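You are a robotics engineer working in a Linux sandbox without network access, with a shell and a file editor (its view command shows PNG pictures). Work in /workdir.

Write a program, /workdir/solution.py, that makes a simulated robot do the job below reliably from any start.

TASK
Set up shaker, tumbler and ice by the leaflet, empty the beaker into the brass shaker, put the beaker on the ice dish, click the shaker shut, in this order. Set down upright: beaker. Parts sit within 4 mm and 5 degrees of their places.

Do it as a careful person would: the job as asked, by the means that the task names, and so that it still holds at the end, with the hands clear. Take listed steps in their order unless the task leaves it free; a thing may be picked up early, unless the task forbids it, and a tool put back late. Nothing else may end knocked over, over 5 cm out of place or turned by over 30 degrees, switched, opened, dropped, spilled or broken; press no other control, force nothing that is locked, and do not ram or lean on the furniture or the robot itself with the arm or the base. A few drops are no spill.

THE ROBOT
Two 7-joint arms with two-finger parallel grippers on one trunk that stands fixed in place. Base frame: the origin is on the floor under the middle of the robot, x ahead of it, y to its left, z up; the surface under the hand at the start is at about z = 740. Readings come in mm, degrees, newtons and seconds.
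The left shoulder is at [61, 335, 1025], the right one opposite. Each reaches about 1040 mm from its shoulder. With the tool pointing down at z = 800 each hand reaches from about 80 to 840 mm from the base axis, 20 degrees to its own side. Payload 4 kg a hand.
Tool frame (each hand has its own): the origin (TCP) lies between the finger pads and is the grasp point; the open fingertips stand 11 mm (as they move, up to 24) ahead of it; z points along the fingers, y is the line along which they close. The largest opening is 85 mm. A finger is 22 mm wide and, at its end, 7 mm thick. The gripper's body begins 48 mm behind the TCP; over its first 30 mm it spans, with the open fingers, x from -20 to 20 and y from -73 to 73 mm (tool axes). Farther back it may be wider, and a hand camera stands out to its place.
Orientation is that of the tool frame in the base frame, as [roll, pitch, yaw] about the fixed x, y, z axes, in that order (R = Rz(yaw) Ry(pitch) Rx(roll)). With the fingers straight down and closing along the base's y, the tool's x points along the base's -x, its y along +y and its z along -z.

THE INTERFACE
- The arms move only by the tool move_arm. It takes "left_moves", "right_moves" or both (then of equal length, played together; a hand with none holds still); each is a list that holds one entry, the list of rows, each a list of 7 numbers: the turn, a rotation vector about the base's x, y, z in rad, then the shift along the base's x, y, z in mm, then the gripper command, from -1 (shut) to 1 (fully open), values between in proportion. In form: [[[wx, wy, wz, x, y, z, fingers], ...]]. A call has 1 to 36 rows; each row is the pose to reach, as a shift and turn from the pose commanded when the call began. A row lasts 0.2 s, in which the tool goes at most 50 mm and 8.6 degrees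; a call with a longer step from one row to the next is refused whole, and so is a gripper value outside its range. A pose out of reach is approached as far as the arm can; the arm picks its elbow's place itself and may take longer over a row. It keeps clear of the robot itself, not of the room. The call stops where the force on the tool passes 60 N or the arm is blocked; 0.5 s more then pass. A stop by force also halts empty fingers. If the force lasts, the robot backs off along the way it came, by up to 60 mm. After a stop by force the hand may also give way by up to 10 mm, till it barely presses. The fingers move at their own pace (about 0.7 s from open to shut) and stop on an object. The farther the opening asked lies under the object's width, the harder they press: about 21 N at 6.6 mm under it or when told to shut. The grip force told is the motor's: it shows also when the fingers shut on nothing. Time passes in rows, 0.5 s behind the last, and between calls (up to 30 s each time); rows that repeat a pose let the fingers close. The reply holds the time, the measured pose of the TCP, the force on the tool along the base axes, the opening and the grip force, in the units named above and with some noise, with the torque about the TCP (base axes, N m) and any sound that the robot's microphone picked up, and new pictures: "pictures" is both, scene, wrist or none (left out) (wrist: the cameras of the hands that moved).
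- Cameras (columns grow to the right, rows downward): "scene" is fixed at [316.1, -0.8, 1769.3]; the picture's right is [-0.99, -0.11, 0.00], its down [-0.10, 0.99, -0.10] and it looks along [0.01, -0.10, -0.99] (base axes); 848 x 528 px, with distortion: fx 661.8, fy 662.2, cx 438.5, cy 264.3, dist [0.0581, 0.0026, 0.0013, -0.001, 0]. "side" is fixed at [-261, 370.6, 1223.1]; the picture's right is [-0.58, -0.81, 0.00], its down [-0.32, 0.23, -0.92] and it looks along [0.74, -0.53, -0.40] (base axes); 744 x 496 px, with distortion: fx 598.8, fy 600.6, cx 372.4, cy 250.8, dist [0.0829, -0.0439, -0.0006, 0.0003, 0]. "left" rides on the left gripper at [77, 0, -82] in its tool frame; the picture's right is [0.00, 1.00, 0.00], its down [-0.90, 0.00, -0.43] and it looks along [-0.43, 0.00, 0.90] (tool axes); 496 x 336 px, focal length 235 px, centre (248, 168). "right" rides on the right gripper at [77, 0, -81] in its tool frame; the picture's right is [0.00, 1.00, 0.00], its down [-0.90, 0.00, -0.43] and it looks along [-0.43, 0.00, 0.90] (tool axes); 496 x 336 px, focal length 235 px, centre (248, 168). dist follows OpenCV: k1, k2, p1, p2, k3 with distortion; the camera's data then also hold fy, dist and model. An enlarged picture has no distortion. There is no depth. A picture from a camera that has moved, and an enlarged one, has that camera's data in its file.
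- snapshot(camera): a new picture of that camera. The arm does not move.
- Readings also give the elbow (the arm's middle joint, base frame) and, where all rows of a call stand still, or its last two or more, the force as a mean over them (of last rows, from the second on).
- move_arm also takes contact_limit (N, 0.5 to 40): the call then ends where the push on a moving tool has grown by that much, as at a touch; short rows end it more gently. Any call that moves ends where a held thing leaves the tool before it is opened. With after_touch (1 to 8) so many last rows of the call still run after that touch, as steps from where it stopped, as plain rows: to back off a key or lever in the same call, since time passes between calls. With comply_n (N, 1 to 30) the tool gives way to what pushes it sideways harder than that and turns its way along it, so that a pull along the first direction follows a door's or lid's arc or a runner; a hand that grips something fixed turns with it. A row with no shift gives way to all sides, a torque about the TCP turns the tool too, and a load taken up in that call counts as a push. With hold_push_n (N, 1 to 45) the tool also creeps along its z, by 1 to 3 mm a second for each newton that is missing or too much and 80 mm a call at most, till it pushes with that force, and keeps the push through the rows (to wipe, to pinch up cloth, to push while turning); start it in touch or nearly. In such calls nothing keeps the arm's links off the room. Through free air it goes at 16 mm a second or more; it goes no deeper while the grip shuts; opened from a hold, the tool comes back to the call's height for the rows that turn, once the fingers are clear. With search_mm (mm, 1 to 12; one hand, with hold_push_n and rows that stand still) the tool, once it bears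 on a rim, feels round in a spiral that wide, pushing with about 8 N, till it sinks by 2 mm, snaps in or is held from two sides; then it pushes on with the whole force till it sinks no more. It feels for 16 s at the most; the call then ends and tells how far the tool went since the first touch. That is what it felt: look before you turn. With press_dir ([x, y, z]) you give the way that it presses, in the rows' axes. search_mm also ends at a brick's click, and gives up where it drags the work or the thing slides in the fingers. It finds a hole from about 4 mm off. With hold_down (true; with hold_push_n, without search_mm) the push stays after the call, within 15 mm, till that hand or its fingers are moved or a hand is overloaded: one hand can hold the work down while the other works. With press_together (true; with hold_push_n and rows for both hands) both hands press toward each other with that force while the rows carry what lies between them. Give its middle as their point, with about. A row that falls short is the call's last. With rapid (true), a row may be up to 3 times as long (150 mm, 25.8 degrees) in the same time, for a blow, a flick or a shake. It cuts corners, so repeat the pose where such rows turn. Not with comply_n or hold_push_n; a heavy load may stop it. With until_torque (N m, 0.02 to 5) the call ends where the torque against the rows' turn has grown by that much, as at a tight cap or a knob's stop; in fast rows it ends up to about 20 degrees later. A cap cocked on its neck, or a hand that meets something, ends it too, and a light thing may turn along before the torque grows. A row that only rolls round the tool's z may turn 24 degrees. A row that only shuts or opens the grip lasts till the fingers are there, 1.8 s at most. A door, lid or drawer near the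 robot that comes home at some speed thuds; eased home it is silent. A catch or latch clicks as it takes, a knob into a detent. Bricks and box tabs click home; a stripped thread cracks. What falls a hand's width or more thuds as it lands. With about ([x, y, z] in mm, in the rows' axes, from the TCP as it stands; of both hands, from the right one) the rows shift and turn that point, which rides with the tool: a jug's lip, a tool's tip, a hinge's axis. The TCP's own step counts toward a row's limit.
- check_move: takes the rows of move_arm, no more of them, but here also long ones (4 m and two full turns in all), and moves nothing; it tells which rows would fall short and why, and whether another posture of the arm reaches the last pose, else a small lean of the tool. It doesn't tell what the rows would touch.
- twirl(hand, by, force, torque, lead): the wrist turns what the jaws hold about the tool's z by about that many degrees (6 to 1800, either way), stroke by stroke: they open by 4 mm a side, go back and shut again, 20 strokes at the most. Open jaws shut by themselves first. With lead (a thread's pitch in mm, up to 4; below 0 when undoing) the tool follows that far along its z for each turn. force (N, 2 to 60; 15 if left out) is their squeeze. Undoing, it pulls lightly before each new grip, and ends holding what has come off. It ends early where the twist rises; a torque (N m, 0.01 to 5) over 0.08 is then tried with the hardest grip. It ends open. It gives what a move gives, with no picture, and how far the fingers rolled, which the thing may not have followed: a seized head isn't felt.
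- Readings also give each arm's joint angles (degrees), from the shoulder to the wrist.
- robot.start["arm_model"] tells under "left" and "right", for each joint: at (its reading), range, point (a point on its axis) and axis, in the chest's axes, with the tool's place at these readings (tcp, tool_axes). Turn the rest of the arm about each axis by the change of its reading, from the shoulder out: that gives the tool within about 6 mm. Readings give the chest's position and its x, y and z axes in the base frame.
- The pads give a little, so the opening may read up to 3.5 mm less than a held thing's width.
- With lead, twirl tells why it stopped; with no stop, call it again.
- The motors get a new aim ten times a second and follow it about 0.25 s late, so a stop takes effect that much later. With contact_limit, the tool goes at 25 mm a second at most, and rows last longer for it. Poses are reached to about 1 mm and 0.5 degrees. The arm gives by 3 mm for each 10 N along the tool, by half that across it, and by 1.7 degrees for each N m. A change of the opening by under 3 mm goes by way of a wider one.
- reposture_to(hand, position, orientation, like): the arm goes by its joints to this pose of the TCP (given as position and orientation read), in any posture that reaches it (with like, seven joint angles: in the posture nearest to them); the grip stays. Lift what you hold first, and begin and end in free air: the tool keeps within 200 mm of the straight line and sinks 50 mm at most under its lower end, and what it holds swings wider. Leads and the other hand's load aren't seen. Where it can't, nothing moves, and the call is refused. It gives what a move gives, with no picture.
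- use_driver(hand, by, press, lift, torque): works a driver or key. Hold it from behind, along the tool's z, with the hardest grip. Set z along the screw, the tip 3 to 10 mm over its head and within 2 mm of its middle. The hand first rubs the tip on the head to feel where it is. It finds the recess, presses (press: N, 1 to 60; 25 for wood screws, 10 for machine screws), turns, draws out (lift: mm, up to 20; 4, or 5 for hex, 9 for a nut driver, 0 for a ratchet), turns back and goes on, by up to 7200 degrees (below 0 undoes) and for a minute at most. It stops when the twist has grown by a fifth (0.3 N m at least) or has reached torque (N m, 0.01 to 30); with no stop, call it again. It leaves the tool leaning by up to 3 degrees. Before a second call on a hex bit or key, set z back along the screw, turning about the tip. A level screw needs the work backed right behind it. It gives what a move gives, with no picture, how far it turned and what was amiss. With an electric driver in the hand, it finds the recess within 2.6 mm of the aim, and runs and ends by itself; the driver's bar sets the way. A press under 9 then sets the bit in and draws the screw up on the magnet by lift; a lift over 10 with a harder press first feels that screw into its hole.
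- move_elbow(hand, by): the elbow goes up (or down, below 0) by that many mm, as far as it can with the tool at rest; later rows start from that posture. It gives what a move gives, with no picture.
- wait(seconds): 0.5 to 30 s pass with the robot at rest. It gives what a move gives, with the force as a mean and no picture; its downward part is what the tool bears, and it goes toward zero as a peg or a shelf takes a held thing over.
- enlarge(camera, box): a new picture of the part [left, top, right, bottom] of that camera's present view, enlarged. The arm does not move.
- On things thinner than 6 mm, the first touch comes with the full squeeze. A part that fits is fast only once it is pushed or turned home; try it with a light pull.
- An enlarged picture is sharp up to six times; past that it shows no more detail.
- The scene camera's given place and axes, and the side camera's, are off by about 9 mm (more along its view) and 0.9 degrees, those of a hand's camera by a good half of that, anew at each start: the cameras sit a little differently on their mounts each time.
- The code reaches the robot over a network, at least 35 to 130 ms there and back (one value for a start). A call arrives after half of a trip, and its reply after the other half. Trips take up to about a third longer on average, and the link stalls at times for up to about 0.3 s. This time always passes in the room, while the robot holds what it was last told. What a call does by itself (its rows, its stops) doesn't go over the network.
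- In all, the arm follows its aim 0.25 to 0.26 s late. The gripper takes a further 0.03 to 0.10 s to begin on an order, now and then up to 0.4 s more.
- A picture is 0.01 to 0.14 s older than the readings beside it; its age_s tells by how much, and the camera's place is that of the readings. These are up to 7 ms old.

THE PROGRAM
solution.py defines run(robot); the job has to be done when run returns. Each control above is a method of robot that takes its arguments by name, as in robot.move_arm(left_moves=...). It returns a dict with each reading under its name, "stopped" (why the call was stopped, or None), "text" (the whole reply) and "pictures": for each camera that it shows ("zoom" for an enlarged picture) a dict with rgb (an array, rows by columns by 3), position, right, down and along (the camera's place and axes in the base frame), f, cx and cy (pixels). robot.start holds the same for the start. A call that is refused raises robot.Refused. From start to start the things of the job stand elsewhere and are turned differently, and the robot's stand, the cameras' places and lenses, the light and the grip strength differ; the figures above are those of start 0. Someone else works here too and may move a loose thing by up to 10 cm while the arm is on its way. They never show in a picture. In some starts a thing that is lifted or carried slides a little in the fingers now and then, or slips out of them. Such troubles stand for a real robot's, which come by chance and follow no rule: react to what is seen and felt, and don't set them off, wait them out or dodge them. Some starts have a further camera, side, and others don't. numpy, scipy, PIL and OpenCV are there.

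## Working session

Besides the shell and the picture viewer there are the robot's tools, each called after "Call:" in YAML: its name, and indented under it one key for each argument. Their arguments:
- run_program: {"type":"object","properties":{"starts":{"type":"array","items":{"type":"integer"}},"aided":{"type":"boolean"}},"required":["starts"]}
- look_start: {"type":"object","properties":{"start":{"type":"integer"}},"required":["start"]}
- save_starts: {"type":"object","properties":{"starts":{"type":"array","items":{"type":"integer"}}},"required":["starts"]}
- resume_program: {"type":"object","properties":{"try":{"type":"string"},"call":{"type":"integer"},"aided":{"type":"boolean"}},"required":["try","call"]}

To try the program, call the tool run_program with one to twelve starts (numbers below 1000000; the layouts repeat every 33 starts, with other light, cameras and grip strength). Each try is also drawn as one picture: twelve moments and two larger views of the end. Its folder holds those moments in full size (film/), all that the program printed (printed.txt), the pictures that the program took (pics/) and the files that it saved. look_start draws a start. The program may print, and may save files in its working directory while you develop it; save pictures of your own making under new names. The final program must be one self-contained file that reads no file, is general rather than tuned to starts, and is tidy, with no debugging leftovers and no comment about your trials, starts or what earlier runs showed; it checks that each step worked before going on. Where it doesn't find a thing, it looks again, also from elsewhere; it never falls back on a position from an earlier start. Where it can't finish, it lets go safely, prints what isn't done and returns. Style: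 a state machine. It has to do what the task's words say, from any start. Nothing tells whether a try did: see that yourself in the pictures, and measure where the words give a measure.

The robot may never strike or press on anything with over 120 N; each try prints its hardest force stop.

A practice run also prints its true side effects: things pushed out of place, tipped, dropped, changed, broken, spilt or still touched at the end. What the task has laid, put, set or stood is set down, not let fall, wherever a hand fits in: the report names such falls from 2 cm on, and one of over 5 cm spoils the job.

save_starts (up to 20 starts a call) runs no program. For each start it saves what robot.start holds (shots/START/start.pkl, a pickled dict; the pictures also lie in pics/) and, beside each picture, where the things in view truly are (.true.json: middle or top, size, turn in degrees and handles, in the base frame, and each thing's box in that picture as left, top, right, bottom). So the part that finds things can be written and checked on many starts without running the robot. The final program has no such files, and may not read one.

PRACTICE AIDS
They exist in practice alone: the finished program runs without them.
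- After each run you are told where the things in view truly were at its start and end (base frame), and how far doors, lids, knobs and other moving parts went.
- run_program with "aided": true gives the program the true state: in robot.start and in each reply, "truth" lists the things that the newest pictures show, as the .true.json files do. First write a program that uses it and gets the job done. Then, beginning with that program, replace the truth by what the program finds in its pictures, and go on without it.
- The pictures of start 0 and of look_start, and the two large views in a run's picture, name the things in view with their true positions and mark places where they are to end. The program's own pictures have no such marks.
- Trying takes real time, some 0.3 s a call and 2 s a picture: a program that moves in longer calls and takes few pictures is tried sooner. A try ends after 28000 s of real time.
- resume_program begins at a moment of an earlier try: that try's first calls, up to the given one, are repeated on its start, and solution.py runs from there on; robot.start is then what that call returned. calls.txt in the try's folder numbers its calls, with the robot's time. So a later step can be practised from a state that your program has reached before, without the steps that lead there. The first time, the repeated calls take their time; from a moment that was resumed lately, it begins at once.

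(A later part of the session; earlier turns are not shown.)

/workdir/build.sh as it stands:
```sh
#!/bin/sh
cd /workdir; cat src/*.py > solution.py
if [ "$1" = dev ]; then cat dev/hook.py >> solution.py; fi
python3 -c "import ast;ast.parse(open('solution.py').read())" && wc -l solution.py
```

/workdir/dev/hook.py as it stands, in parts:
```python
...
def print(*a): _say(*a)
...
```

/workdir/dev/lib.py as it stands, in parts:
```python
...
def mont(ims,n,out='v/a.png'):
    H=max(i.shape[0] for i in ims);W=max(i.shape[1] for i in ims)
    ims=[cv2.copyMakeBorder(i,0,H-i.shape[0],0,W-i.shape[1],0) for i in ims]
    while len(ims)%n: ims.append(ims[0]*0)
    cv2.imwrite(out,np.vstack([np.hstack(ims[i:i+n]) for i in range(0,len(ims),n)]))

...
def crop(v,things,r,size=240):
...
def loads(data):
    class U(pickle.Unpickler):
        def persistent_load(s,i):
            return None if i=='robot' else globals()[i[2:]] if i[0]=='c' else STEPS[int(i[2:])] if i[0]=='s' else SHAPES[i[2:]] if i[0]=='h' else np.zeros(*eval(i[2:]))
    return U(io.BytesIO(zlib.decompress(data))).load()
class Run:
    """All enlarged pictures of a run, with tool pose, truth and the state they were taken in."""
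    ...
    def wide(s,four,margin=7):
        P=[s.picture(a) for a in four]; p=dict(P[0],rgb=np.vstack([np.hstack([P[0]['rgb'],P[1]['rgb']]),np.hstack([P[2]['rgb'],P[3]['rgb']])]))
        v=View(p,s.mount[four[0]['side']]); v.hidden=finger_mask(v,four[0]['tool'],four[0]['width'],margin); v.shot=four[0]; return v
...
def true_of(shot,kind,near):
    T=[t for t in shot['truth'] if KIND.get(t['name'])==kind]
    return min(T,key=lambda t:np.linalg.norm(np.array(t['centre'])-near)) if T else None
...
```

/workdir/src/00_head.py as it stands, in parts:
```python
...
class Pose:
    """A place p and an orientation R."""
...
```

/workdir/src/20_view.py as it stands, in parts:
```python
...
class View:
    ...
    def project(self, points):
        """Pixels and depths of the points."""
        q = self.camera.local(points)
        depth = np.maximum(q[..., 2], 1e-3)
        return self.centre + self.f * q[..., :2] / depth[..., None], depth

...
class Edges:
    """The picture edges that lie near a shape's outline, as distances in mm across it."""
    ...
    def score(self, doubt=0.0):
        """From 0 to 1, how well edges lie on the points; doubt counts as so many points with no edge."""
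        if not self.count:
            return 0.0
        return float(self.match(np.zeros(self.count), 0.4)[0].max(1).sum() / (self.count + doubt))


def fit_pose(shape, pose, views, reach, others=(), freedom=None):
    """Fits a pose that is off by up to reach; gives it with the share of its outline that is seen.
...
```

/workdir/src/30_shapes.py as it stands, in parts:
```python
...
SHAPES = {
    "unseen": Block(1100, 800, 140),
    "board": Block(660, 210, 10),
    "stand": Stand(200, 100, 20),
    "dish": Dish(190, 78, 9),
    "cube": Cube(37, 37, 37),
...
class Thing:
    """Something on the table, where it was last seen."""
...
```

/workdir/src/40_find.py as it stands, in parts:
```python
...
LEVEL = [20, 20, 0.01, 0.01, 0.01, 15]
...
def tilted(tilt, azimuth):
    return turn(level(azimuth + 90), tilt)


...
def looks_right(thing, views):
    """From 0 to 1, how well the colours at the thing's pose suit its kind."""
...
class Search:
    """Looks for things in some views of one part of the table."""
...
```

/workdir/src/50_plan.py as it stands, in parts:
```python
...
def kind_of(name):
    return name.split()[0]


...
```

```bash
cd /workdir && cat src/20_view.py src/60_hand.py
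```

```text
# ---------------------------------------------------------------- pictures

class View:
    """A picture free of distortion, with its camera's data."""

    def __init__(self, picture, mount=None, hidden=None):
        self.rgb = picture["rgb"]
        self.f, self.centre = float(picture["f"]), np.array([picture["cx"], picture["cy"]], float) - 0.5
        axes = np.column_stack([picture[name] for name in ("right", "down", "along")])
        self.told = Pose(picture["position"], Rotation.from_matrix(axes).as_matrix())
        self.mount = mount or Pose()
        self.hidden = hidden
        self._slopes = {}

    @property
    def camera(self):
        return self.told @ self.mount

    def project(self, points):
        """Pixels and depths of the points."""
        q = self.camera.local(points)
        depth = np.maximum(q[..., 2], 1e-3)
        return self.centre + self.f * q[..., :2] / depth[..., None], depth

    def shows(self, pixels, border=3, masked=True):
        height, width = self.rgb.shape[:2]
        inside = (pixels > border).all(-1) & (pixels < (width - 1 - border, height - 1 - border)).all(-1)
        if masked and self.hidden is not None:
            at = np.where(inside[..., None], pixels, 0).astype(int)
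            inside &= ~self.hidden[at[..., 1], at[..., 0]]
        return inside

    def colours(self, points):
        """Which of the points the picture shows, and the colours there."""
        pixels = self.project(points)[0]
        shown = self.shows(pixels)
        at = np.round(pixels[shown]).astype(int)
        return shown, self.rgb[at[:, 1], at[:, 0]].astype(float)

    def slopes(self, by_warmth):
        """How the colour changes at each pixel; or just its warmth, in which shadows and gleams make no edges."""
        if by_warmth not in self._slopes:
            image = np.dstack([60 * np.exp(np.clip(warmth(self.rgb), 0.03, 0.25) / 0.25)] * 3) if by_warmth else self.rgb
            self._slopes[by_warmth] = colour_slopes(image, 0.8)
        return self._slopes[by_warmth]

    def plan(self, grid, z):
        """The picture as a map of the level plane at height z, and where that map is valid."""
        camera = self.camera
        K = np.array([[self.f, 0, self.centre[0]], [0, self.f, self.centre[1]], [0, 0, 1]])
        onto = np.column_stack([[grid.step, 0, 0], [0, grid.step, 0], np.append(grid.low, z) - camera.p])
        H = K @ camera.R.T @ onto
        free = np.ones(self.rgb.shape[:2], np.uint8) if self.hidden is None else (~self.hidden).astype(np.uint8)
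        warped = cv2.warpPerspective(self.rgb, H, grid.size, flags=cv2.INTER_LINEAR | cv2.WARP_INVERSE_MAP,
                                     borderMode=cv2.BORDER_REPLICATE)
        valid = cv2.warpPerspective(free, H, grid.size, flags=cv2.INTER_NEAREST | cv2.WARP_INVERSE_MAP)
        ahead = H[2, 0] * np.arange(grid.size[0]) + H[2, 1] * np.arange(grid.size[1])[:, None] + H[2, 2] > 0
        return warped, (valid > 0) & ahead


class Grid:
    """A level raster; its columns run along x and its rows along y."""

    def __init__(self, low, high, step):
        self.low, self.step = np.array(low[:2], float), step
        self.size = tuple(int(n) + 1 for n in (np.array(high[:2]) - self.low) / step)

    def place(self, row, column, z):
        return np.array([*(self.low + self.step * np.array([column, row])), z])

    def points(self, z):
        rows, columns = np.mgrid[:self.size[1], :self.size[0]] * self.step
        return np.dstack([columns + self.low[0], rows + self.low[1], np.full(rows.shape, z)])


def colour_slopes(rgb, blur):
    """At each pixel the sums of dx dx, dx dy and dy dy over the colours."""
    image = cv2.GaussianBlur(np.log(rgb.astype(np.float32) + 25), (0, 0), blur)
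    dx, dy = (cv2.Scharr(image, -1, *order, scale=1 / 32) for order in ((1, 0), (0, 1)))
    ones = np.ones((1, 3), np.float32)
    return cv2.merge([cv2.transform(a * b, ones) for a, b in ((dx, dx), (dx, dy), (dy, dy))])


def edge_strength(slopes, nx, ny):
    """How much more the colour changes across the direction (nx, ny) than along it."""
    xx, xy, yy = slopes[..., 0], slopes[..., 1], slopes[..., 2]
    across = np.maximum(nx * nx * xx + 2 * nx * ny * xy + ny * ny * yy, 0)
    return np.sqrt(across) - np.sqrt(np.maximum(xx + yy - across, 0))


def warmth(rgb):
    """Near 0 for grey things and larger for wood and brass."""
    rgb = np.asarray(rgb, np.float32)
    return (rgb[..., 0] - rgb[..., 2]) / (rgb[..., 0] + rgb[..., 2] + 20)


def brassiness(rgb):
    """From 0 for wood and grey things to 1 for brass."""
    rgb = np.asarray(rgb, np.float32)
    yellow = (rgb[..., 1] - rgb[..., 2]) / (rgb[..., 1] + rgb[..., 2] + 12)
    return np.clip((yellow - 0.31) / 0.15, 0, 1)


def redness(rgb):
    """Larger for the drink than for anything else."""
    rgb = np.asarray(rgb, np.float32)
    return (rgb[..., 0] + rgb[..., 2] - 2 * rgb[..., 1]) / (rgb.sum(-1) + 40)


def peaks(score, count, apart):
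    """The highest cells of a map, each some cells apart from the others."""
    score, found = score.astype(np.float32), []
    for _ in range(count):
        row, column = np.unravel_index(np.argmax(score), score.shape)
        found.append((float(score[row, column]), row, column))
        score[max(0, row - apart):row + apart + 1, max(0, column - apart):column + apart + 1] = -np.inf
    return found


# ---------------------------------------------------------------- fitting outlines to edges

class Edges:
    """The picture edges that lie near a shape's outline, as distances in mm across it."""

    KEPT = 5

    def __init__(self, shape, pose, views, reach, others=()):
        parts = [self.search(shape, pose, view, k, reach, others) for k, view in enumerate(views)]
        parts = [part for part in parts if part]
        self.count = sum(len(part[0]) for part in parts)
        if parts:
            self.points, self.normals, self.offsets, self.strengths, self.grain, self.view = (
                np.concatenate(a) for a in zip(*parts))

    def search(self, shape, pose, view, number, reach, others):
        camera = view.camera
        pixel, depth = view.project(pose(shape.middle))
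        if not view.shows(pixel, -view.f * (shape.radius + shape.height) / depth, masked=False):
            return None
        points, tangents = shape.outline(pose.local(camera.p))
        points, tangents = pose(points), tangents @ pose.R.T
        pixels, depth = view.project(points)
        keep = view.shows(pixels) & (depth > 30)
        for other in others:
            keep[keep] = ~other.hides(points[keep], camera.p)
        if keep.sum() < 4:
            return None
        points, tangents, pixels, depth = (a[keep] for a in (points, tangents, pixels, depth))
        normals = unit(np.cross(points - camera.p, tangents))
        flat = (normals @ camera.R)[:, :2]
        grain = depth / view.f * np.linalg.norm(flat, axis=1)
        flat = unit(flat).astype(np.float32)
        span = int(np.clip(reach / np.median(grain), 3, 150)) + 1
        path = pixels[:, None] + np.arange(-span, span + 1)[:, None] * flat[:, None]
        slopes = cv2.remap(view.slopes(shape.by_warmth), path.astype(np.float32), None, cv2.INTER_LINEAR)
        strength = np.maximum(edge_strength(slopes, flat[:, :1], flat[:, 1:]), 0) * view.shows(path, 1)
        before, here, after = strength[:, :-2], strength[:, 1:-1], strength[:, 2:]
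        tops = np.where((here > before) & (here >= after), here, 0)
        where = np.arange(1 - span, span) + 0.5 * (before - after) / np.minimum(before - 2 * here + after, -1e-9)
        best = np.argsort(-tops / (1 + (where / span) ** 2), axis=1)[:, :self.KEPT]
        tops, where = np.take_along_axis(tops, best, 1), np.take_along_axis(where, best, 1)
        offsets = np.where(tops > 0, where, 1e3) * grain[:, None]
        strengths = tops ** 2 / (tops ** 2 + shape.contrast ** 2)
        return points, normals, offsets, strengths, grain, np.full(len(points), number)

    def levers(self, about):
        """How far a shift and a turn about that point carry each point across the outline."""
        return np.hstack([self.normals, np.cross(self.points - about, self.normals)])

    def match(self, moved, slack):
        width = np.hypot(slack, 0.7 * self.grain)
        return self.strengths * np.exp(-0.5 * ((self.offsets - moved[..., None]) / width[:, None]) ** 2), width

    def settle(self, levers, starts, stiffness, slacks, rest=0.0):
        """From each start, the small move that lays the outline best onto edges; gives the best one."""
        moves = np.array(starts, float)
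        for slack in slacks:
            for _ in range(3):
                fit, width = self.match(moves @ levers.T, slack)
                total = fit.sum(2)
                goal = (fit * self.offsets).sum(2) / (total + 1e-9)
                weighted = (total / (total + 0.15) / width ** 2)[:, :, None] * levers
                moves = np.linalg.solve(levers.T @ weighted + np.diag(stiffness),
                                        ((goal[:, None] @ weighted)[:, 0] + stiffness * rest)[..., None])[..., 0]
        merit = self.match(moves @ levers.T, slacks[-1])[0].max(2).sum(1)
        return moves[np.argmax(merit - 0.1 * (moves - rest) ** 2 @ stiffness)]

    def score(self, doubt=0.0):
        """From 0 to 1, how well edges lie on the points; doubt counts as so many points with no edge."""
        if not self.count:
            return 0.0
        return float(self.match(np.zeros(self.count), 0.4)[0].max(1).sum() / (self.count + doubt))


def fit_pose(shape, pose, views, reach, others=(), freedom=None):
    """Fits a pose that is off by up to reach; gives it with the share of its outline that is seen.

    freedom holds how far the pose is expected to shift along, and turn about, the base's axes.
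    """
    freedom = np.array(freedom if freedom is not None else [30, 30, 30, 30, 30, 30], float)
    freedom[3:] = np.radians(freedom[3:])
    spread = np.minimum(freedom, 0.5 * reach / np.array([1, 1, 1] + [1.5 * shape.radius] * 3))
    starts = np.vstack([np.zeros(6), np.random.default_rng(0).normal(size=(11, 6)) * spread])
    done = np.zeros(6)
    for width, slacks in ((1.5 * reach, (reach / 3, reach / 6)), (reach / 2 + 1, (reach / 6, 0.7)), (2, (0.5, 0.3))):
        edges = Edges(shape, pose, views, width, others)
        if edges.count < 12:
            return pose, 0.0
        middle = pose(shape.middle)
        move = edges.settle(edges.levers(middle), starts, 1 / freedom ** 2, slacks, -done)
        pose = pose.turned(Rotation.from_rotvec(move[3:]).as_matrix(), middle).shifted(move[:3])
        done, starts = done + move, np.zeros((1, 6))
    return pose, Edges(shape, pose, views, 2, others).score(0.4 * min(shape.radius, 45) * len(views) ** 0.5)


def best_fit(fits):
    return max(fits, key=lambda fit: fit[1])


def fit_mount(shape, pose, views):
    """Corrects the mount that the views share, by a thing that stands level; gives its pose and fit."""
    mount = views[0].mount
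    stiffness = 1 / np.array([20, 20, 1e-3, 1e-5, 1e-5, 0.2, 6, 6, 6, 0.012, 0.012, 0.012]) ** 2
    spread = np.array([8, 8, 0, 0, 0, 0.04, 4, 4, 4, 0.008, 0.008, 0.008])
    starts = np.vstack([np.zeros(12), np.random.default_rng(0).normal(size=(24, 12)) * spread])
    for reach, slacks in ((24, (5, 3, 2)), (5, (2, 1, 0.6)), (2, (0.5, 0.3)), (1.5, (0.3, 0.15))):
        edges = Edges(shape, pose, views, reach)
        if edges.count < 60:
            return pose, 0.0
        by_camera = np.zeros((edges.count, 6))
        for k, view in enumerate(views):
            levers = -edges.levers(view.camera.p)[edges.view == k]
            by_camera[edges.view == k] = np.hstack([levers[:, :3] @ view.camera.R, levers[:, 3:] @ view.camera.R])
        rest = np.concatenate([np.zeros(6), -mount.p, -rotvec(mount.R)])
        move = edges.settle(np.hstack([edges.levers(pose.p), by_camera]), starts, stiffness, slacks, rest)
        starts = np.zeros((1, 12))
        pose = pose.turned(Rotation.from_rotvec(move[3:6]).as_matrix(), pose.p).shifted(move[:3])
        moved = mount @ Pose(move[6:9], Rotation.from_rotvec(move[9:]).as_matrix())
        mount.p, mount.R = moved.p, moved.R
    return pose, Edges(shape, pose, views, 2).score()


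# ---------------------------------------------------------------- a hand with its camera

class Hand:
    """Moves clear of the scene's things, looks at them, and plans how to take them and set them down."""

    def __init__(self, link, side, scene):
        self.arm, self.scene = Arm(link, side), scene
        self.mount = Pose()
        self.first_view = self.view(link.robot.start["pictures"][side], 7)
        self.camera = self.arm.pose.inverse() @ self.first_view.told
        self.hold, self.held, self.parked, self.tangled = None, None, False, False

    # moving

    @property
    def body(self):
        return Body(self.hold.width if self.held else self.arm.opening, self.held)

    @property
    def holds(self):
        return self.held is not None and self.arm.width > self.hold.width - 9

    def move(self, *way, **options):
        """Moves; gives whether a touch that was asked for ended the move. Any other stop is trouble."""
        stopped = self.arm.move(*way, **options)
        if self.held and not self.holds:
            raise Trouble(f"the {self.held.kind} slipped out of the fingers")
        if stopped and not ("contact_limit" in options and "force" in stopped):
            self.tangled = True
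            raise Trouble(stopped)
        return bool(stopped)

    def way_to(self, goal, slack=np.inf, room=22):
        """A clear way that the arm can follow, to end within slack of its easiest posture; or None."""
        kinematics, fits = self.arm.kinematics, []
        easy = kinematics.easy_postures([goal])[0][0]
        for long_way in (False, True):
            way = route(self.body, self.arm.aim, goal, self.scene.others(), long_way, room)
            if way:
                (posture,), (margin,) = kinematics.follow(self.arm.joints, [way])
                off = np.abs(posture - easy)
                off[[0, 2]] *= min(1, abs(posture[1]) / 20)
                if margin > 2 and off.max() < slack:
                    fits.append((off.max() + 60 * long_way, way))
        return next((way for _, way in sorted(fits, key=lambda fit: fit[0]) if self.arm.reaches(way)), None)

    def aloft(self, azimuth, heading):
        """A pose with the fingers down, high above the things and at an easy distance from the shoulder."""
        azimuth = self.arm.sign * np.clip(self.arm.sign * azimuth, -45, 70)
        return Pose(self.arm.kinematics.shoulder + 420 * level(azimuth), tool_axes(heading)).at_height(TABLE + 305)

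    def untangle(self, goal):
        """Goes by the joints, high above the things, into the posture that suits the goal."""
        arm, kinematics = self.arm, self.arm.kinematics
        here, there = (self.aloft(arm.outward(backed_off(pose, WRIST).p), heading_of(pose)) for pose in (arm.aim, goal))
        arm.move(raised(arm.aim, TABLE + 230), here)
        if arm.pose.p[2] < TABLE + 270:
            arm.move(raised(arm.aim, TABLE + 305))
        if arm.pose.p[2] < TABLE + 240 and self.body.gaps(crossing(arm.aim, here, 20), self.scene.others()).min() > 8:
            arm.move(here)
        if arm.pose.p[2] < TABLE + 240:
            raise Trouble("the arm cannot rise")
        like = kinematics.follow(kinematics.easy_postures([goal])[0], [[there]])[0]
        place, axes = kinematics.forward(like)[:2]
        if not arm.reposture(Pose(place[0], axes[0]), like[0]):
            for pose in (here, there):
                arm.reposture(pose, kinematics.easy_postures([pose])[0][0])
        self.tangled = False

    def travel(self, goal):
        """Goes to a pose over the things; the beaker is kept upright, and carried gently while it is full."""
        beaker = self.held is not None and self.held.kind == "beaker"
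        full = beaker and self.scene.beaker_full
        way = self.way_to(goal) if beaker else None if self.tangled else self.way_to(goal, 75)
        self.parked = False
        if way is None and not full:
            self.untangle(goal)
            way = self.way_to(goal)
        way = way or self.way_to(goal, room=8)
        if way is None:
            raise Trouble("there is no clear way")
        self.move(*way, **({"speed": 110, "spin": 25} if full else {}), gently=self.held is not None, rest=1)

    def park(self):
        if not self.parked:
            self.travel(self.aloft(42 * self.arm.sign, 42 * self.arm.sign))
            self.parked = True

    # looking

    def view(self, picture, margin=2.5):
        view = View(picture, self.mount)
        view.hidden = finger_mask(view, self.arm.pose, self.arm.width, margin)
        return view

    def enlarged(self, left, top, width, height):
        box = [int(left), int(top), int(left + width), int(top + height)]
        return self.arm.link.call("enlarge", camera=self.arm.side, box=box)["pictures"]["zoom"]

    def wide_picture(self):
        """All that the camera sees, put together from four enlarged quarters."""
        height, width = np.array(self.first_view.rgb.shape[:2]) // 2
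        tiles = [[self.enlarged(x, y, width, height) for x in (0, width)] for y in (0, height)]
        return dict(tiles[0][0], rgb=np.vstack([np.hstack([tile["rgb"] for tile in row]) for row in tiles]))

    def close_view(self, point, radius):
        """An enlarged view of the ball round a point."""
        lens, full = self.first_view, np.array(self.first_view.rgb.shape[1::-1], float)
        seen = (self.arm.pose @ self.camera @ self.mount).local(point)
        depth = max(seen[2], 40)
        size = full * np.clip(2 * lens.f * radius / depth / full[1], 0.2, 1)
        corner = np.clip(lens.centre + lens.f * seen[:2] / depth - size / 2, 0, full - size)
        return self.view(self.enlarged(*corner, *size))

    def look_from(self, target, heading, lean, distance):
        """Brings the camera as near to that viewpoint as is comfortable."""
        choices = []
        for more_lean, farther, turned in product((0, -8, 8, 16, -16, 28), (0, -40, 40, 90), (0, -25, 25, -60, 60)):
            R = tool_axes(heading + turned, lean + more_lean)
            eye = target - (distance + farther) * R @ unit([-0.2, 0, 1])
            choices.append((abs(more_lean) / 8 + abs(farther) / 64 + abs(turned) / 24, Pose(eye - R @ self.camera.p, R)))
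        costs, poses = zip(*choices)
        tight = self.body.gaps(poses, self.scene.others()).min(1) < 25
        costs = np.array(costs) + np.where(tight, np.inf, 0.5 * effort(self.arm, poses))
        if not np.isfinite(costs.min()):
            raise Trouble("there is no place to look from")
        self.travel(poses[int(costs.argmin())])

    def look_round(self, target, viewpoints, radius=None):
        """Views of a place from (heading, lean, distance), with headings counted from the arm's own way out.

        A viewpoint that cannot be reached is left out, as long as there is another one.
        """
        views = []
        for k, (heading, lean, distance) in enumerate(viewpoints):
            try:
                self.look_from(target, self.arm.outward(target) + heading * self.arm.sign, lean, distance)
            except Trouble:
                if not views and k == len(viewpoints) - 1:
                    raise
            else:
                views.append(self.close_view(target, radius) if radius else self.view(self.wide_picture(), 7))
        return views

    def calibrate(self, views, rough):
        """Sets the camera's mount right by views of the stand; gives the stand's pose."""
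        fits = []
        for pose, yaw in product((guess_stand(views)[1], rough), (0, 180)):
            self.mount.p, self.mount.R = np.zeros(3), np.eye(3)
            fits.append((*fit_mount(SHAPES["stand"], pose @ about_z(yaw), views), self.mount.p, self.mount.R))
        pose, score, self.mount.p, self.mount.R = best_fit(fits)
        if score < 0.4:
            raise Trouble("the stand is not seen well")
        return pose

    def recognise(self, thing, others):
        """The thing as seen from here, with a low score if it is no longer about where it was."""
        views = [self.close_view(thing.centre, min(thing.size, 100) + 14)]
        seen = Thing(thing.kind, *fit_pose(thing.shape, thing.pose, views, 5, opaque(others), LEVEL))
        seen.score *= 1 if thing.shape.clear else looks_right(seen, views)
        return seen

    def fit_held(self, view, sway):
        """The held thing where the view shows it; it may have slid on the pads, and swayed by some degrees."""
        held, fits = self.held, [Thing(self.held.kind, self.held.pose, 0.0)]
        down = unit(-self.arm.pose.R[2] * [1, 0, 1])
        pads = np.array([(x, 0, fingertip(self.arm.width) - z) for x in (-10, 0, 10) for z in range(0, 40, 5)])
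        for sunk, aside in product(range(-6, 31, 6), range(-12, 13, 6)):
            guess = held.pose.shifted(sunk * down + aside * np.cross(down, [0, 1, 0]))
            fit = Thing(held.kind, *fit_pose(CLOSE_SHAPES[held.kind], guess, [view], 5, freedom=[4, 2, 4, 0.01, sway, 0.01]))
            if fit.distance(pads).min() < 0:
                fits.append(fit)
        return max(fits, key=lambda fit: fit.score - 0.0015 * np.linalg.norm(fit.centre - held.centre))

    def look_at_held(self):
        """Measures how the thing sits in the fingers; gives the view, whose camera is in the tool frame.

        The pads keep a cube square. Reflections hide a small sway of the tumbler, so only a plain one is believed.
        """
        held, tool = self.held, self.arm.pose
        view = self.close_view(tool(held.centre), held.size + 8)
        view.told = tool.inverse() @ view.told
        seen = self.fit_held(view, 0.01 if held.kind == "cube" else 5)
        if held.kind == "tumbler":
            steady = self.fit_held(view, 0.01)
            seen = seen if seen.pose.gap(held.pose)[1] > 4.5 and seen.score > steady.score + 0.04 else steady
        self.held = seen if seen.score > 0.33 else Thing(held.kind, held.pose, 0.0)
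        return view

    def look_past_held(self, base, spot):
        """The base that the held thing is over, as this hand sees it round the spot."""
        views = [self.close_view(spot, min(base.shape.radius, 90) + 12)]
        hiding = opaque([Thing(self.held.kind, self.arm.pose @ self.held.pose)])
        seen = Thing(base.kind, *fit_pose(base.shape, base.pose, views, 4, hiding, LEVEL_UNTURNED))
        return seen if seen.score > 0.33 and seen.pose.gap(base.pose)[0] < 4 else Thing(base.kind, base.pose, seen.score)

    # planning

    def rate(self, poses, hold, things, lift):
        """The cost of opening or closing the hand at each pose, and of coming and going there."""
        wide, shut = Body(hold.opening), Body(hold.width)
        costs = wide.crowding(poses, things) + shut.crowding(poses, things)
        for distance in (0.4 * STAND_OFF, STAND_OFF):
            costs += wide.crowding([backed_off(pose, distance) for pose in poses], things) / 2
        for stage in (poses, [backed_off(pose) for pose in poses], [pose.shifted(lift * UP) for pose in poses]):
            free = np.flatnonzero(np.isfinite(costs))
            if len(free):
                costs[free] += effort(self.arm, [stage[k] for k in free]) / 3
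        return costs

    def ways_to_take(self, name, targets):
        """Ways to bring the thing to one of the targets, as (cost, grip in the thing's frame, target)."""
        thing, ways = self.scene[name], []
        hold = hold_for(thing)
        for grip, cost in hold.grips:
            grips = [about_z(yaw) @ grip for yaw in hold.yaws]
            picks = [thing.pose @ grip for grip in grips]
            taking = self.rate(picks, hold, self.scene.others(name), 70)
            for target in targets if np.isfinite(taking).any() else ():
                places = [target.tool(grip.inverse(), hold.width) for grip in grips]
                setting = self.rate(places, hold, self.scene.others(name, *target.entered), target.lift)
                for pick, grip, first in zip(picks, grips, taking):
                    turns = np.array([pick.gap(place)[1] for place in places]) / 120
                    ways.append((cost + first + (setting + turns).min(), grip, target))
        return [way for way in ways if np.isfinite(way[0])]

    def yaw_to_set_down(self, target):
        """How the held thing is best turned about its axis when it is set down at the target."""
        hold = self.hold
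        places = [target.tool(self.held.pose @ about_z(yaw), hold.width).shifted(4 * UP) for yaw in hold.yaws]
        costs = self.rate(places, hold, self.scene.others(*target.entered), target.lift)
        costs += np.array([self.arm.aim.gap(place)[1] for place in places]) / 120
        if not np.isfinite(costs.min()):
            raise Trouble(f"there is no room to set the {self.held.kind} down")
        return hold.yaws[int(costs.argmin())]

    def ways_to_pour(self, held, start, joints):
        """Ways to pour a beaker held like that into the shaker, as the arguments of pouring_way, the easiest first."""
        shaker, bare, choices = self.scene["shaker"], Body(HOLDS["beaker"].width), []
        own = heading_of(held.pose.inverse())
        for aside in (0, -30, 30, -55, 55, -75, 75, -90, 90):
            clear = (gap for gap in range(14, 48, 4)
                     if bare.gaps(pouring_way(shaker, held, -own, aside, gap), [shaker]).min() > 8)
            choices += [(heading - own, heading + aside, gap) for gap in islice(clear, 1) for heading in range(0, 360, 15)]
        ways = [pouring_way(shaker, held, *choice) for choice in choices]
        costs = np.array([gap / 8 + start.gap(way[0])[1] / 90 for (_, _, gap), way in zip(choices, ways)])
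        start = raised(start, ways[0][0].p[2])
        postures, margins = self.arm.kinematics.follow(joints, [crossing(start, way[0], 4) + way for way in ways])
        costs += strain(self.arm, [way[-1] for way in ways], postures, margins)
        laden, others = Body(HOLDS["beaker"].width, held), self.scene.others("shaker", "beaker")
        for k in np.flatnonzero(np.isfinite(costs)):
            gap = laden.gaps(ways[k], others).min()
            costs[k] += 20 / gap if gap > 7 else np.inf
        return [choices[k] for k in np.argsort(costs) if np.isfinite(costs[k])]

    def could_pour(self, grip):
        pick = self.scene["beaker"].pose @ grip
        joints = self.arm.kinematics.easy_postures([pick])[0][0]
        return len(self.ways_to_pour(Thing("beaker", grip.inverse()), pick, joints)) > 2


class Target:
    """Where a thing is to be set down, and how far above that its foot may meet a rim.

    A cube is let go where the fingertips get no deeper into the vessel, at the height deepest.
    """

    def __init__(self, pose, rim=5.0, deepest=-np.inf, entered=()):
        self.pose, self.rim, self.deepest, self.entered = pose, rim, deepest, entered
        self.lift = rim + 40

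    def tool(self, held, width):
        """The tool's pose at letting go of a thing that has the pose held in the tool frame."""
        return raised(self.pose @ held.inverse(), self.deepest + fingertip(width))
```

```bash
cd /workdir && cat dev/hook.py dev/res.py dev/sum.py; ls runs | tail -50 | tr '\n' ' '; df -h . | tail -1
```

```text
# ======== dev hook
import pickle, time, traceback
np.set_printoptions(precision=1, suppress=True, linewidth=200)
_KIND={'brass shaker':'shaker','low tumbler':'tumbler','big ice cube':'cube','beaker':'beaker','ice dish':'dish','strainer insert':'strainer','domed shaker lid':'lid','shaker cap':'cap','slate stand':'stand','leaflet':'leaflet','shaker board':'board'}
_LOG=[]; _OUT=[]; _J=[None]; _TRUTH=[]
def _say(*a): _OUT.append(' '.join(str(x) for x in a))
class _Rec:
    def __init__(s,robot): s._r=robot; s.start=robot.start; s.Refused=robot.Refused
    def __getattr__(s,name):
        if name.startswith('__'): raise AttributeError(name)
        def f(**k):
            try: rep=getattr(s._r,name)(**k)
            except s.Refused as e:
                _LOG.append((name,k,str(e))); _say('   REFUSED',name,e); raise
            _LOG.append((name,k,{**rep,'pictures':{c:{a:b for a,b in p.items() if a!='rgb'} for c,p in (rep.get('pictures') or {}).items()}}))
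            if rep.get('truth'): _TRUTH[:]=rep['truth']
            h=[l for l in rep.get('text','').splitlines() if 'heard' in l]
            st=rep.get('stopped')
            if name=='reposture_to': _say('   reposture',k['hand'])
            if name=='check_move' and 'every row is in reach' not in rep['text']: _say('   check:',rep['text'][:150].replace('\n',' '))
            if h or (st and 'as much as was asked' not in st):
                side='left' if 'left_moves' in k else 'right'
                _say(f'   #{len(_LOG)}',(st or '')[:150].replace('the force on the tool changed by as much as was asked; the commanded pose now lies on the row','TOUCH')[:90],h,np.array(rep[side+'_position']),np.array(rep[side+'_wrist_force']),rep[side+'_grip_width'])
            return rep
        return f
def _err(kind,pose):
    c=pose(SHAPES[kind].middle); T=[t for t in _TRUTH if _KIND.get(t['name'])==kind]
    if not T: return f'{c} t{pose.tilt:.0f}'
    t=min(T,key=lambda t:np.linalg.norm(c-t['centre']))
    return f"err{c-t['centre']} t{pose.tilt:.0f}/{t['tilt']}"+(f" y{wrap(pose.yaw-t['yaw'],90):.0f}" if kind=='cube' else '')
def _wrap(cls,name,after):
    old=getattr(cls,name)
    def new(self,*a,**k):
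        if cls is Job: _J[0]=self
        before=getattr(self,'held',None); r=None
        try:
            r=old(self,*a,**k); return r
        finally:
            try: after(self,r,before,*a)
            except Exception as e: _say('hook',name,repr(e))
    new.__name__=name; setattr(cls,name,new)
def _t(j): return f"[{j.link.reply.get('clock',0):.0f}s #{len(_LOG)}]"
def _stock(j,r,b):
    _say(_t(j),'stock',' | '.join(f'{n} {t.score:.2f} {t.centre.round()} t{t.pose.tilt:.0f}' for n,t in j.scene.things.items() if n not in j.placed and n not in('board','unseen')))
_wrap(Job,'take_stock',_stock)
_wrap(Job,'examine_ice',lambda j,r,b:_say(_t(j),'ice',[(round(float(j.scene[n].score),2),_err('cube',j.scene[n].pose)) for n in CUBES]))
def _choose(j,r,b):
    if r==j.approach:
        p=j.scene[j.name].pose@j.grip; _say(_t(j),'choose',j.name,j.hand.arm.side,'grip',j.grip.p,f'head {heading_of(p):.0f} lean {angle_between(p.axis,-UP):.0f}')
_wrap(Job,'choose',_choose); _wrap(Job,'make_room',_choose)
_wrap(Hand,'calibrate',lambda h,r,b,*a:_say('calib',h.arm.side,h.mount.p,np.degrees(rotvec(h.mount.R)),r and r.p,r and round(r.yaw,2)))
_wrap(Hand,'recognise',lambda h,r,b,t,o:_say(f'  #{len(_LOG)} hover',f'{r.score:.2f}','moved',r.pose.p-t.pose.p,_err(t.kind,r.pose)))
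_wrap(Hand,'look_at_held',lambda h,r,b:_say(f'  #{len(_LOG)} held {h.held.score:.2f} w{h.arm.width}','prior',_err(b.kind,h.arm.pose@b.pose),'fit',_err(b.kind,h.arm.pose@h.held.pose)))
_wrap(Hand,'ways_to_pour',lambda h,r,b,*a:_say('  pour',len(r),np.array(r[:1])))
_wrap(Hand,'look_past_held',lambda h,r,b,t,s:_say(f'     base {t.kind} {r.score:.2f}',r.pose.p-t.pose.p,_err(t.kind,r.pose)))
_wrap(Job,'let_down',lambda j,r,b:_say(f'  #{len(_LOG)} down',j.hand.arm.pose.p-j.setting_pose().p,f'head {heading_of(j.hand.arm.pose):.0f} miss {j.misses}',j.hand.arm.force))
_FITS=[]; _BEST=[0]; _fp=fit_pose
def fit_pose(*a,**k):
    r=_fp(*a,**k); _FITS[:]=_FITS[-2:]+[r]
    if isinstance(a[0],CubeFromAbove): _BEST[0]=max(_BEST[0],r[1])
    return r
def _rel(j):
    bs=[t for t in _TRUTH if _KIND.get(t['name'])==j.step.base]
    if not bs: return ''
    return [(*(np.array(t['centre'])-[*bs[0]['centre'][:2],0]).astype(int).tolist(),t['tilt']%90) for t in _TRUTH if t['name']=='big ice cube' and level_gap(np.array(t['centre']),np.array(bs[0]['centre']))<20]
def _ice(j,r,b):
    t=j.scene.things.get(j.name)
    _say(_t(j),' ice check',t and t.pose.p-j.target.pose.p,f'rim {_FITS[-1][1]:.2f} best {_BEST[0]:.2f}','true',_rel(j))
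_wrap(Job,'check_ice',_ice)
def _check(j,r,b):
    _BEST[0]=0
    if j.target.entered: return
    wd='dish' in (j.step.kind,j.step.base) and _WD[0]; _WD[0]=False
    (flat,s),(free,s2)=_FITS[:2] if wd else _FITS[1:]; k=kind_of(j.name)
    if wd: _say(f'     dish {_FITS[2][1]:.2f}',_err('dish',_FITS[2][0]),'rel',(flat.p-_FITS[2][0].p)[:2])
    _say(_t(j),f' check {s:.2f} off',flat.p-j.target.pose.p,_err(k,flat),f'free {s2:.2f}',_err(k,free))
_wrap(Job,'check',_check)
_WD=[False]
_wrap(Job,'measure_dish',lambda j,r,b,*a:_WD.__setitem__(0,True))
import io,zlib,base64
_CK=[]
class _P(pickle.Pickler):
    def persistent_id(s,o):
        if isinstance(o,_Rec): return 'robot'
        if isinstance(o,type) and globals().get(o.__name__) is o: return 'c:'+o.__name__
        if isinstance(o,Step) and o in STEPS: return 's:%d'%STEPS.index(o)
        for k,v in SHAPES.items():
            if o is v: return 'h:'+k
        if isinstance(o,np.ndarray) and o.size>20000: return 'z:'+repr((o.shape,str(o.dtype)))
def _loads(data,robot):
    class U(pickle.Unpickler):
        def persistent_load(s,i):
            return robot if i=='robot' else globals()[i[2:]] if i[0]=='c' else STEPS[int(i[2:])] if i[0]=='s' else SHAPES[i[2:]] if i[0]=='h' else np.zeros(*eval(i[2:]))
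    return U(io.BytesIO(zlib.decompress(data))).load()
def _state(name):
    old=getattr(Job,name)
    def new(j):
        v,j.views=j.views,[]; f=io.BytesIO()
        try: _P(f).dump(j); _CK.append((len(_LOG),name,j.name,zlib.compress(f.getvalue())))
        finally: j.views=v
        return old(j)
    new.__name__=name; setattr(Job,name,new)
for _n in ('choose','approach','grasp','pour','carry','let_down','release','check','recover','look_again','finish'): _state(_n)
RESUME=None
_print=print
def print(*a): _say(*a)
def run(robot):
    t0=time.time()
    try:
        if RESUME:
            j=_loads(base64.b64decode(RESUME[1]),_Rec(robot)); j.link.reply={**j.link.reply,**robot.start}
            _LOG.extend([('x',{},{})]*RESUME[2])
            for k,v in RESUME[3].items(): setattr(j,k,v)
            Job.survey=lambda s:getattr(s,RESUME[0]); j.run()
        else: Job(_Rec(robot)).run()
    except Exception: _say(traceback.format_exc())
    open('log.txt','w').write('\n'.join(_OUT)+'\n')
    pickle.dump({'start':{k:v for k,v in robot.start.items()},'log':_LOG,'ck':_CK},open('log.pkl','wb'))
    import resource
    _print('\n'.join(l[:70] for l in _OUT if l.startswith(('Trouble','Not','The','Traceback')))[-300:], f'real {time.time()-t0:.0f} mem {resource.getrusage(0).ru_maxrss>>10}')
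"""res.py RUN            list checkpoints;  res.py RUN CALL STATE  build solution.py resuming there"""
import pickle,sys,os,base64
L=pickle.load(open(f'/workdir/runs/{sys.argv[1]}/log.pkl','rb'))
if len(sys.argv)==2: print(' '.join(f'{c}:{n}' + (f'({w})' if n=='approach' else '') for c,n,w,d in L['ck']))
else:
    c,n,w,d=[k for k in L['ck'] if k[0]==int(sys.argv[2]) and k[1]==sys.argv[3]][0]
    os.system('/workdir/build.sh dev')
    open('/workdir/solution.py','a').write(f'\nRESUME=({n!r},{base64.b64encode(d)!r},{c},{sys.argv[4] if len(sys.argv)>4 else {}})\n')
import sys,re,glob
for d in sorted(glob.glob(f'/workdir/runs/{sys.argv[1]}_start*')):
    try: L=open(d+'/log.txt').read().splitlines()
    except: print(d,'no log'); continue
    out=[];cur=None;miss=0
    for l in L:
        m=re.search(r'choose (\w+)( \d)? (l|r)',l)
        if m: cur=m.group(1)[:3]+'-'+m.group(3)
        m=re.search(r'miss (\d+)',l)
        if m: miss=max(miss,int(m.group(1)))
        if l.startswith('Done'):
            if miss: out.append(f'{cur}:{miss}')
            miss=0
    hov=[float(x) for l in L for x in re.findall(r'hover (\d\.\d+)',l)]; held=[float(x) for l in L for x in re.findall(r'held (\d\.\d+)',l)]; ck=[float(x) for l in L for x in re.findall(r'check (\d\.\d+)',l)]
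    print(d.split('/')[-1],'miss',out,'repost',sum('reposture ' in l for l in L),'refused',sum('REFUSED' in l for l in L),'chk',sum('check:' in l for l in L),'min hover',min(hov or [0]),'held',min(held or [0]),'check',min(ck or [0]),'stock',sum('stock' in l for l in L))
025_start43 025_start44 025_start46 026_start35 027_start66 027_start69 027_start71 027_start82 027_start88 027_start91 027_start95 027_start98 028_start102 028_start104 028_start124 028_start128 028_start129 028_start82 028_start98 028_start99 029_start108 029_start113 029_start114 029_start117 029_start118 029_start119 029_start120 029_start131 030_start131 031_start108 031_start113 031_start114 031_start117 031_start118 031_start119 031_start120 032_start138 032_start139 032_start140 032_start144 032_start149 032_start154 032_start155 033_start156 033_start158 033_start159 033_start160 033_start163 033_start188 033_start221 /dev/vda        252G  5.0G   77G   7% /
```

```bash
cd /workdir && for d in runs/02[5-9]_* runs/03*; do n=$(grep -c -E "slipped|not where|not at its place" $d/log.txt 2>/dev/null); p=$(ls $d/pics 2>/dev/null | wc -l); [ "${n:-0}" -gt 0 ] && echo "$d pics=$p $(grep -E 'slipped|not where|not at its place' $d/log.txt | tr '\n' ';' | cut -c1-200)"; done
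```

```text
runs/025_start44 pics=262 Trouble: the shaker is not where it was;
runs/027_start66 pics=284 Trouble: the dish is not at its place;
runs/027_start69 pics=258 Trouble: the lid slipped out of the fingers;
runs/027_start71 pics=300 Trouble: the lid slipped out of the fingers;
runs/027_start82 pics=336 Trouble: the tumbler is not where it was;Trouble: the tumbler is not where it was;Trouble: the tumbler is not where it was;Trouble: the tumbler is not where it was;
runs/027_start95 pics=270 Trouble: the strainer slipped out of the fingers;
runs/028_start102 pics=312 Trouble: the beaker is not at its place;
runs/028_start129 pics=262 Trouble: the tumbler is not where it was;
runs/028_start99 pics=262 Trouble: the tumbler is not where it was;
runs/032_start149 pics=366 Trouble: the lid slipped out of the fingers;
runs/032_start155 pics=614 Trouble: the beaker is not at its place;Trouble: the beaker is not at its place;Trouble: the beaker is not at its place;
runs/033_start158 pics=260 Trouble: the strainer slipped out of the fingers;
runs/033_start159 pics=700 Trouble: the cap slipped out of the fingers;
runs/033_start160 pics=278 Trouble: the beaker is not at its place;
runs/033_start188 pics=334 Trouble: the cap is not where it was;

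Beaker goal follows the dish (centre of its floor). Truth 'yaw' of a tilted shaker is not its axis azimuth. Shaker inside is dark grey.
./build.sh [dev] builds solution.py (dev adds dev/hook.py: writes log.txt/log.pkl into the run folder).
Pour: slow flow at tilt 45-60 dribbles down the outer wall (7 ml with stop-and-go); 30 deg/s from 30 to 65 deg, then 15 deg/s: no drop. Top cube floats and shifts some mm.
```

```bash
cd /workdir && cat > dev/u9.py <<'E'
from lib import *
import sys
# show upright vs fallen fits in the re-look views
rows=[]
for name in sys.argv[1:]:
    r=Run(name); G={}
    for s in r.shots:
        if s['state']=='look_again' and s['file']: G.setdefault(s['ck'][0],[]).append(s)
    for c,S in G.items():
        j=loads(S[0]['ck'][3])
        if j.last_seen is None or j.looks or len(S)>12 or kind_of(j.name) not in Search.FALLEN_TILTS: continue
        V=[r.wide(S[i:i+4]) for i in range(0,len(S),4)]; k=kind_of(j.name); t=true_of(S[0],k,np.zeros(3)) or true_of(S[-1],k,np.zeros(3))
        sh=SHAPES[k]; ims=[]; o=[]
        for R in (np.eye(3),tilted(180,0)):
            g=Pose(np.array(t['centre'])-R@sh.middle,R)
            p,s=fit_pose(sh,g,V,3,(),LEVEL); th=Thing(k,p)
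            o.append(f'{s:.2f} lr {looks_right(th,V):.2f} '+str([round(Edges(sh,p,[v],2).score(),2) for v in V]))
            ims+=[crop(v,[th],sh.radius*1.9,200) for v in V]
        raw=[]
        for v in V:
            u,z=v.project(np.array(t['centre'],float)); h=v.f*sh.radius*1.9/z; sc=200/(2*h); M=np.array([[sc,0,100-sc*u[0]],[0,sc,100-sc*u[1]]]); raw.append(cv2.warpAffine(v.rgb[:,:,::-1],M,(200,200),flags=cv2.INTER_CUBIC))
        rows+=[a if a is not None else np.zeros((200,200,3),np.uint8) for a in raw+ims]
        print(name,c,k,t['tilt'],o); break
mont(rows,9)
E
python3 dev/u9.py 033_start159 033_start188 033_start156 031_start120 028_start129 028_start99
```

```text
033_start159 275 strainer 0 ['0.76 lr 1.00 [0.87, 0.75, 0.8]', '0.40 lr 1.00 [0.35, 0.47, 0.44]']
033_start188 347 cap 0 ['0.68 lr 0.34 [0.72, 0.7, 0.73]', '0.57 lr 1.00 [0.56, 0.62, 0.61]']
033_start156 318 cap 0 ['0.64 lr 1.00 [0.58, 0.81, 0.67]', '0.58 lr 1.00 [0.59, 0.78, 0.46]']
031_start120 331 cap 0 ['0.72 lr 0.27 [0.77, 0.81, 0.71]', '0.59 lr 1.00 [0.62, 0.66, 0.58]']
028_start129 123 tumbler 0 ['0.64 lr 0.70 [0.64, 0.71, 0.68]', '0.41 lr 1.00 [0.46, 0.43, 0.42]']
028_start99 139 tumbler 0 ['0.61 lr 1.00 [0.63, 0.66, 0.65]', '0.53 lr 1.00 [0.54, 0.59, 0.57]']
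```

View /workdir/v/a.png

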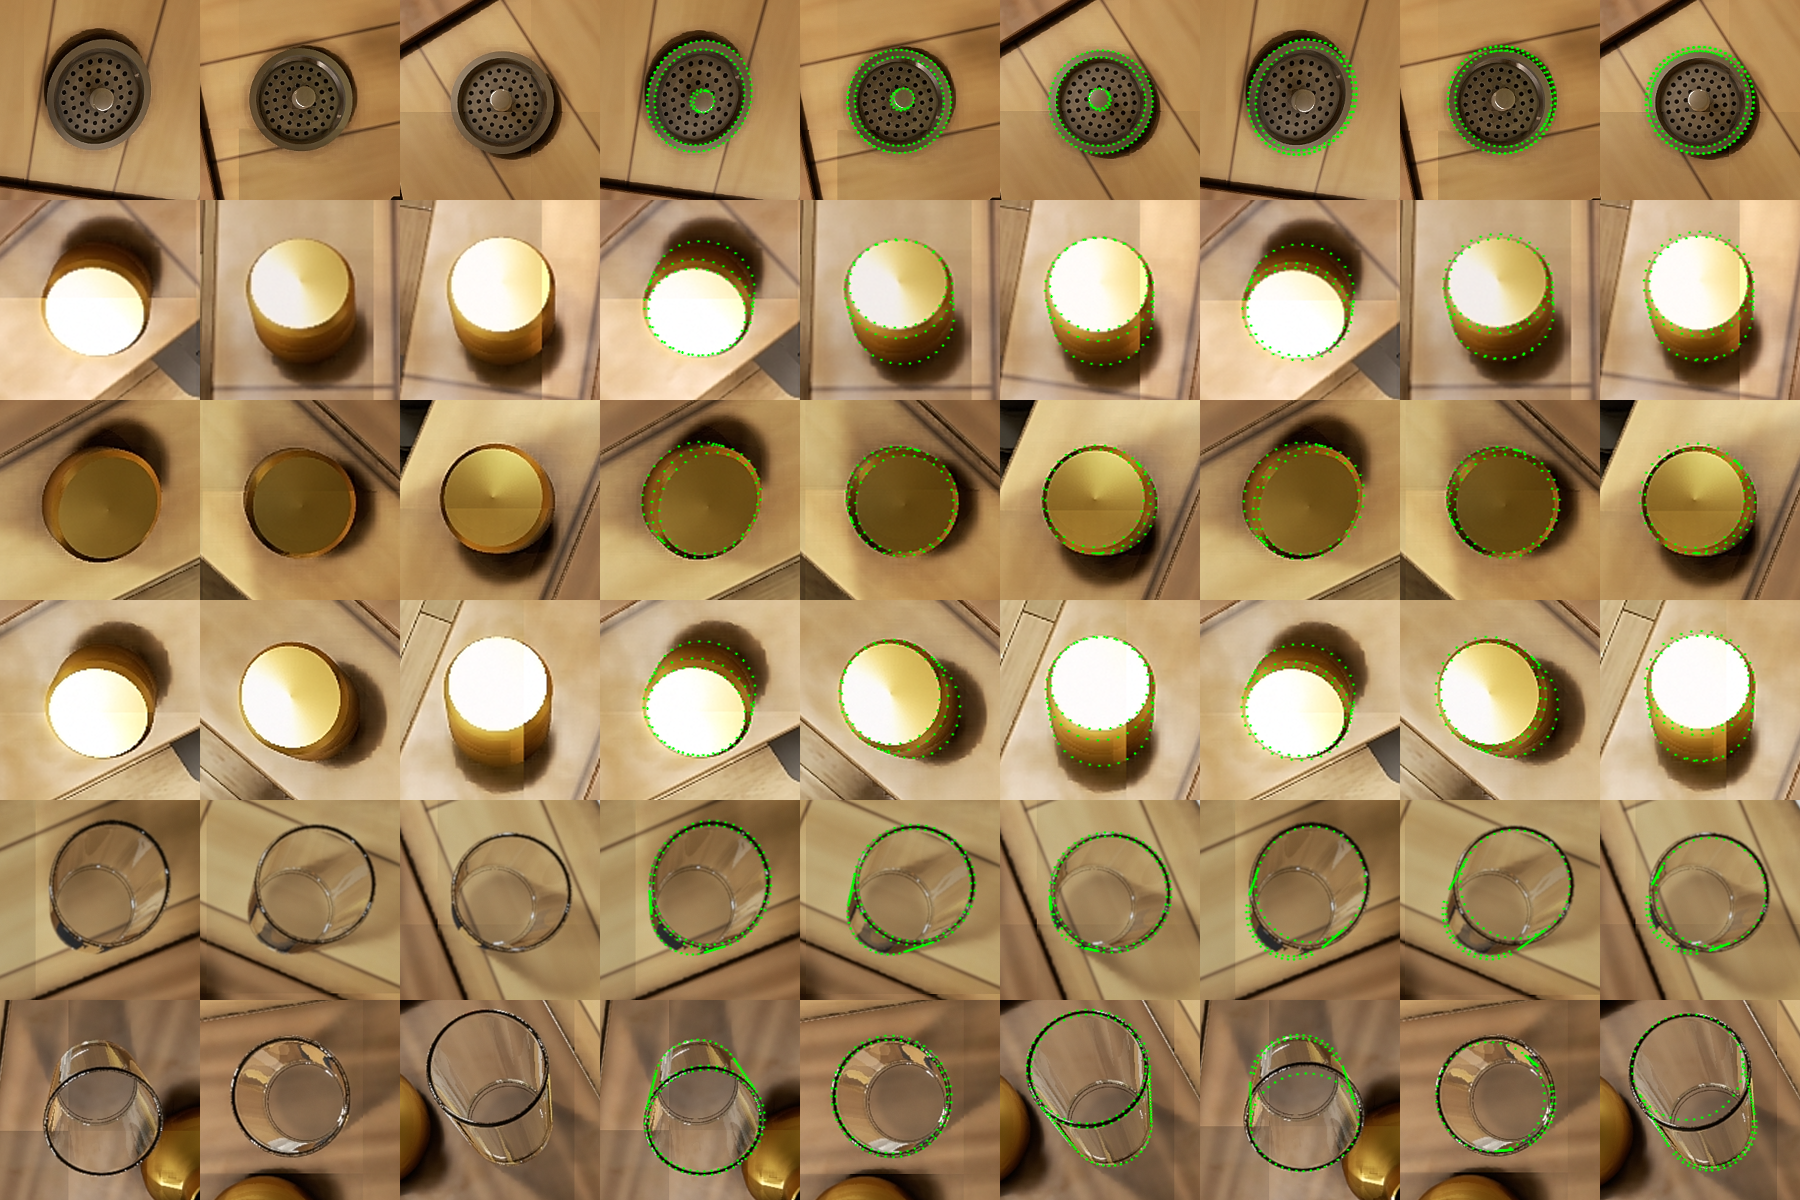

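```bash
cd /workdir && sed -i 's/print(name,c,k,t\[.tilt.\],o); break/print(name,c,k,t["tilt"],o)/' dev/u9.py && python3 dev/u9.py 033_start159 && python3 -c "
import cv2
a=cv2.imread('v/a.png'); cv2.imwrite('v/a.png',a[200:1000])"
```

```text
033_start159 275 strainer 0 ['0.76 lr 1.00 [0.87, 0.75, 0.8]', '0.40 lr 1.00 [0.35, 0.47, 0.44]']
033_start159 351 cap 180 ['0.56 lr 1.00 [0.59, 0.62, 0.58]', '0.62 lr 1.00 [0.66, 0.71, 0.59]']
033_start159 450 cap 180 ['0.51 lr 1.00 [0.52, 0.53, 0.56]', '0.60 lr 1.00 [0.64, 0.72, 0.56]']
033_start159 563 cap 180 ['0.53 lr 1.00 [0.54, 0.54, 0.62]', '0.65 lr 1.00 [0.66, 0.73, 0.69]']
033_start159 676 cap 180 ['0.52 lr 1.00 [0.54, 0.53, 0.59]', '0.66 lr 1.00 [0.71, 0.74, 0.65]']
033_start159 789 cap 180 ['0.51 lr 1.00 [0.51, 0.51, 0.61]', '0.66 lr 1.00 [0.68, 0.72, 0.7]']
033_start159 902 cap 180 ['0.54 lr 1.00 [0.57, 0.56, 0.59]', '0.64 lr 1.00 [0.69, 0.7, 0.65]']
033_start159 1004 cap 180 ['0.53 lr 1.00 [0.52, 0.55, 0.6]', '0.64 lr 1.00 [0.65, 0.71, 0.68]']
```

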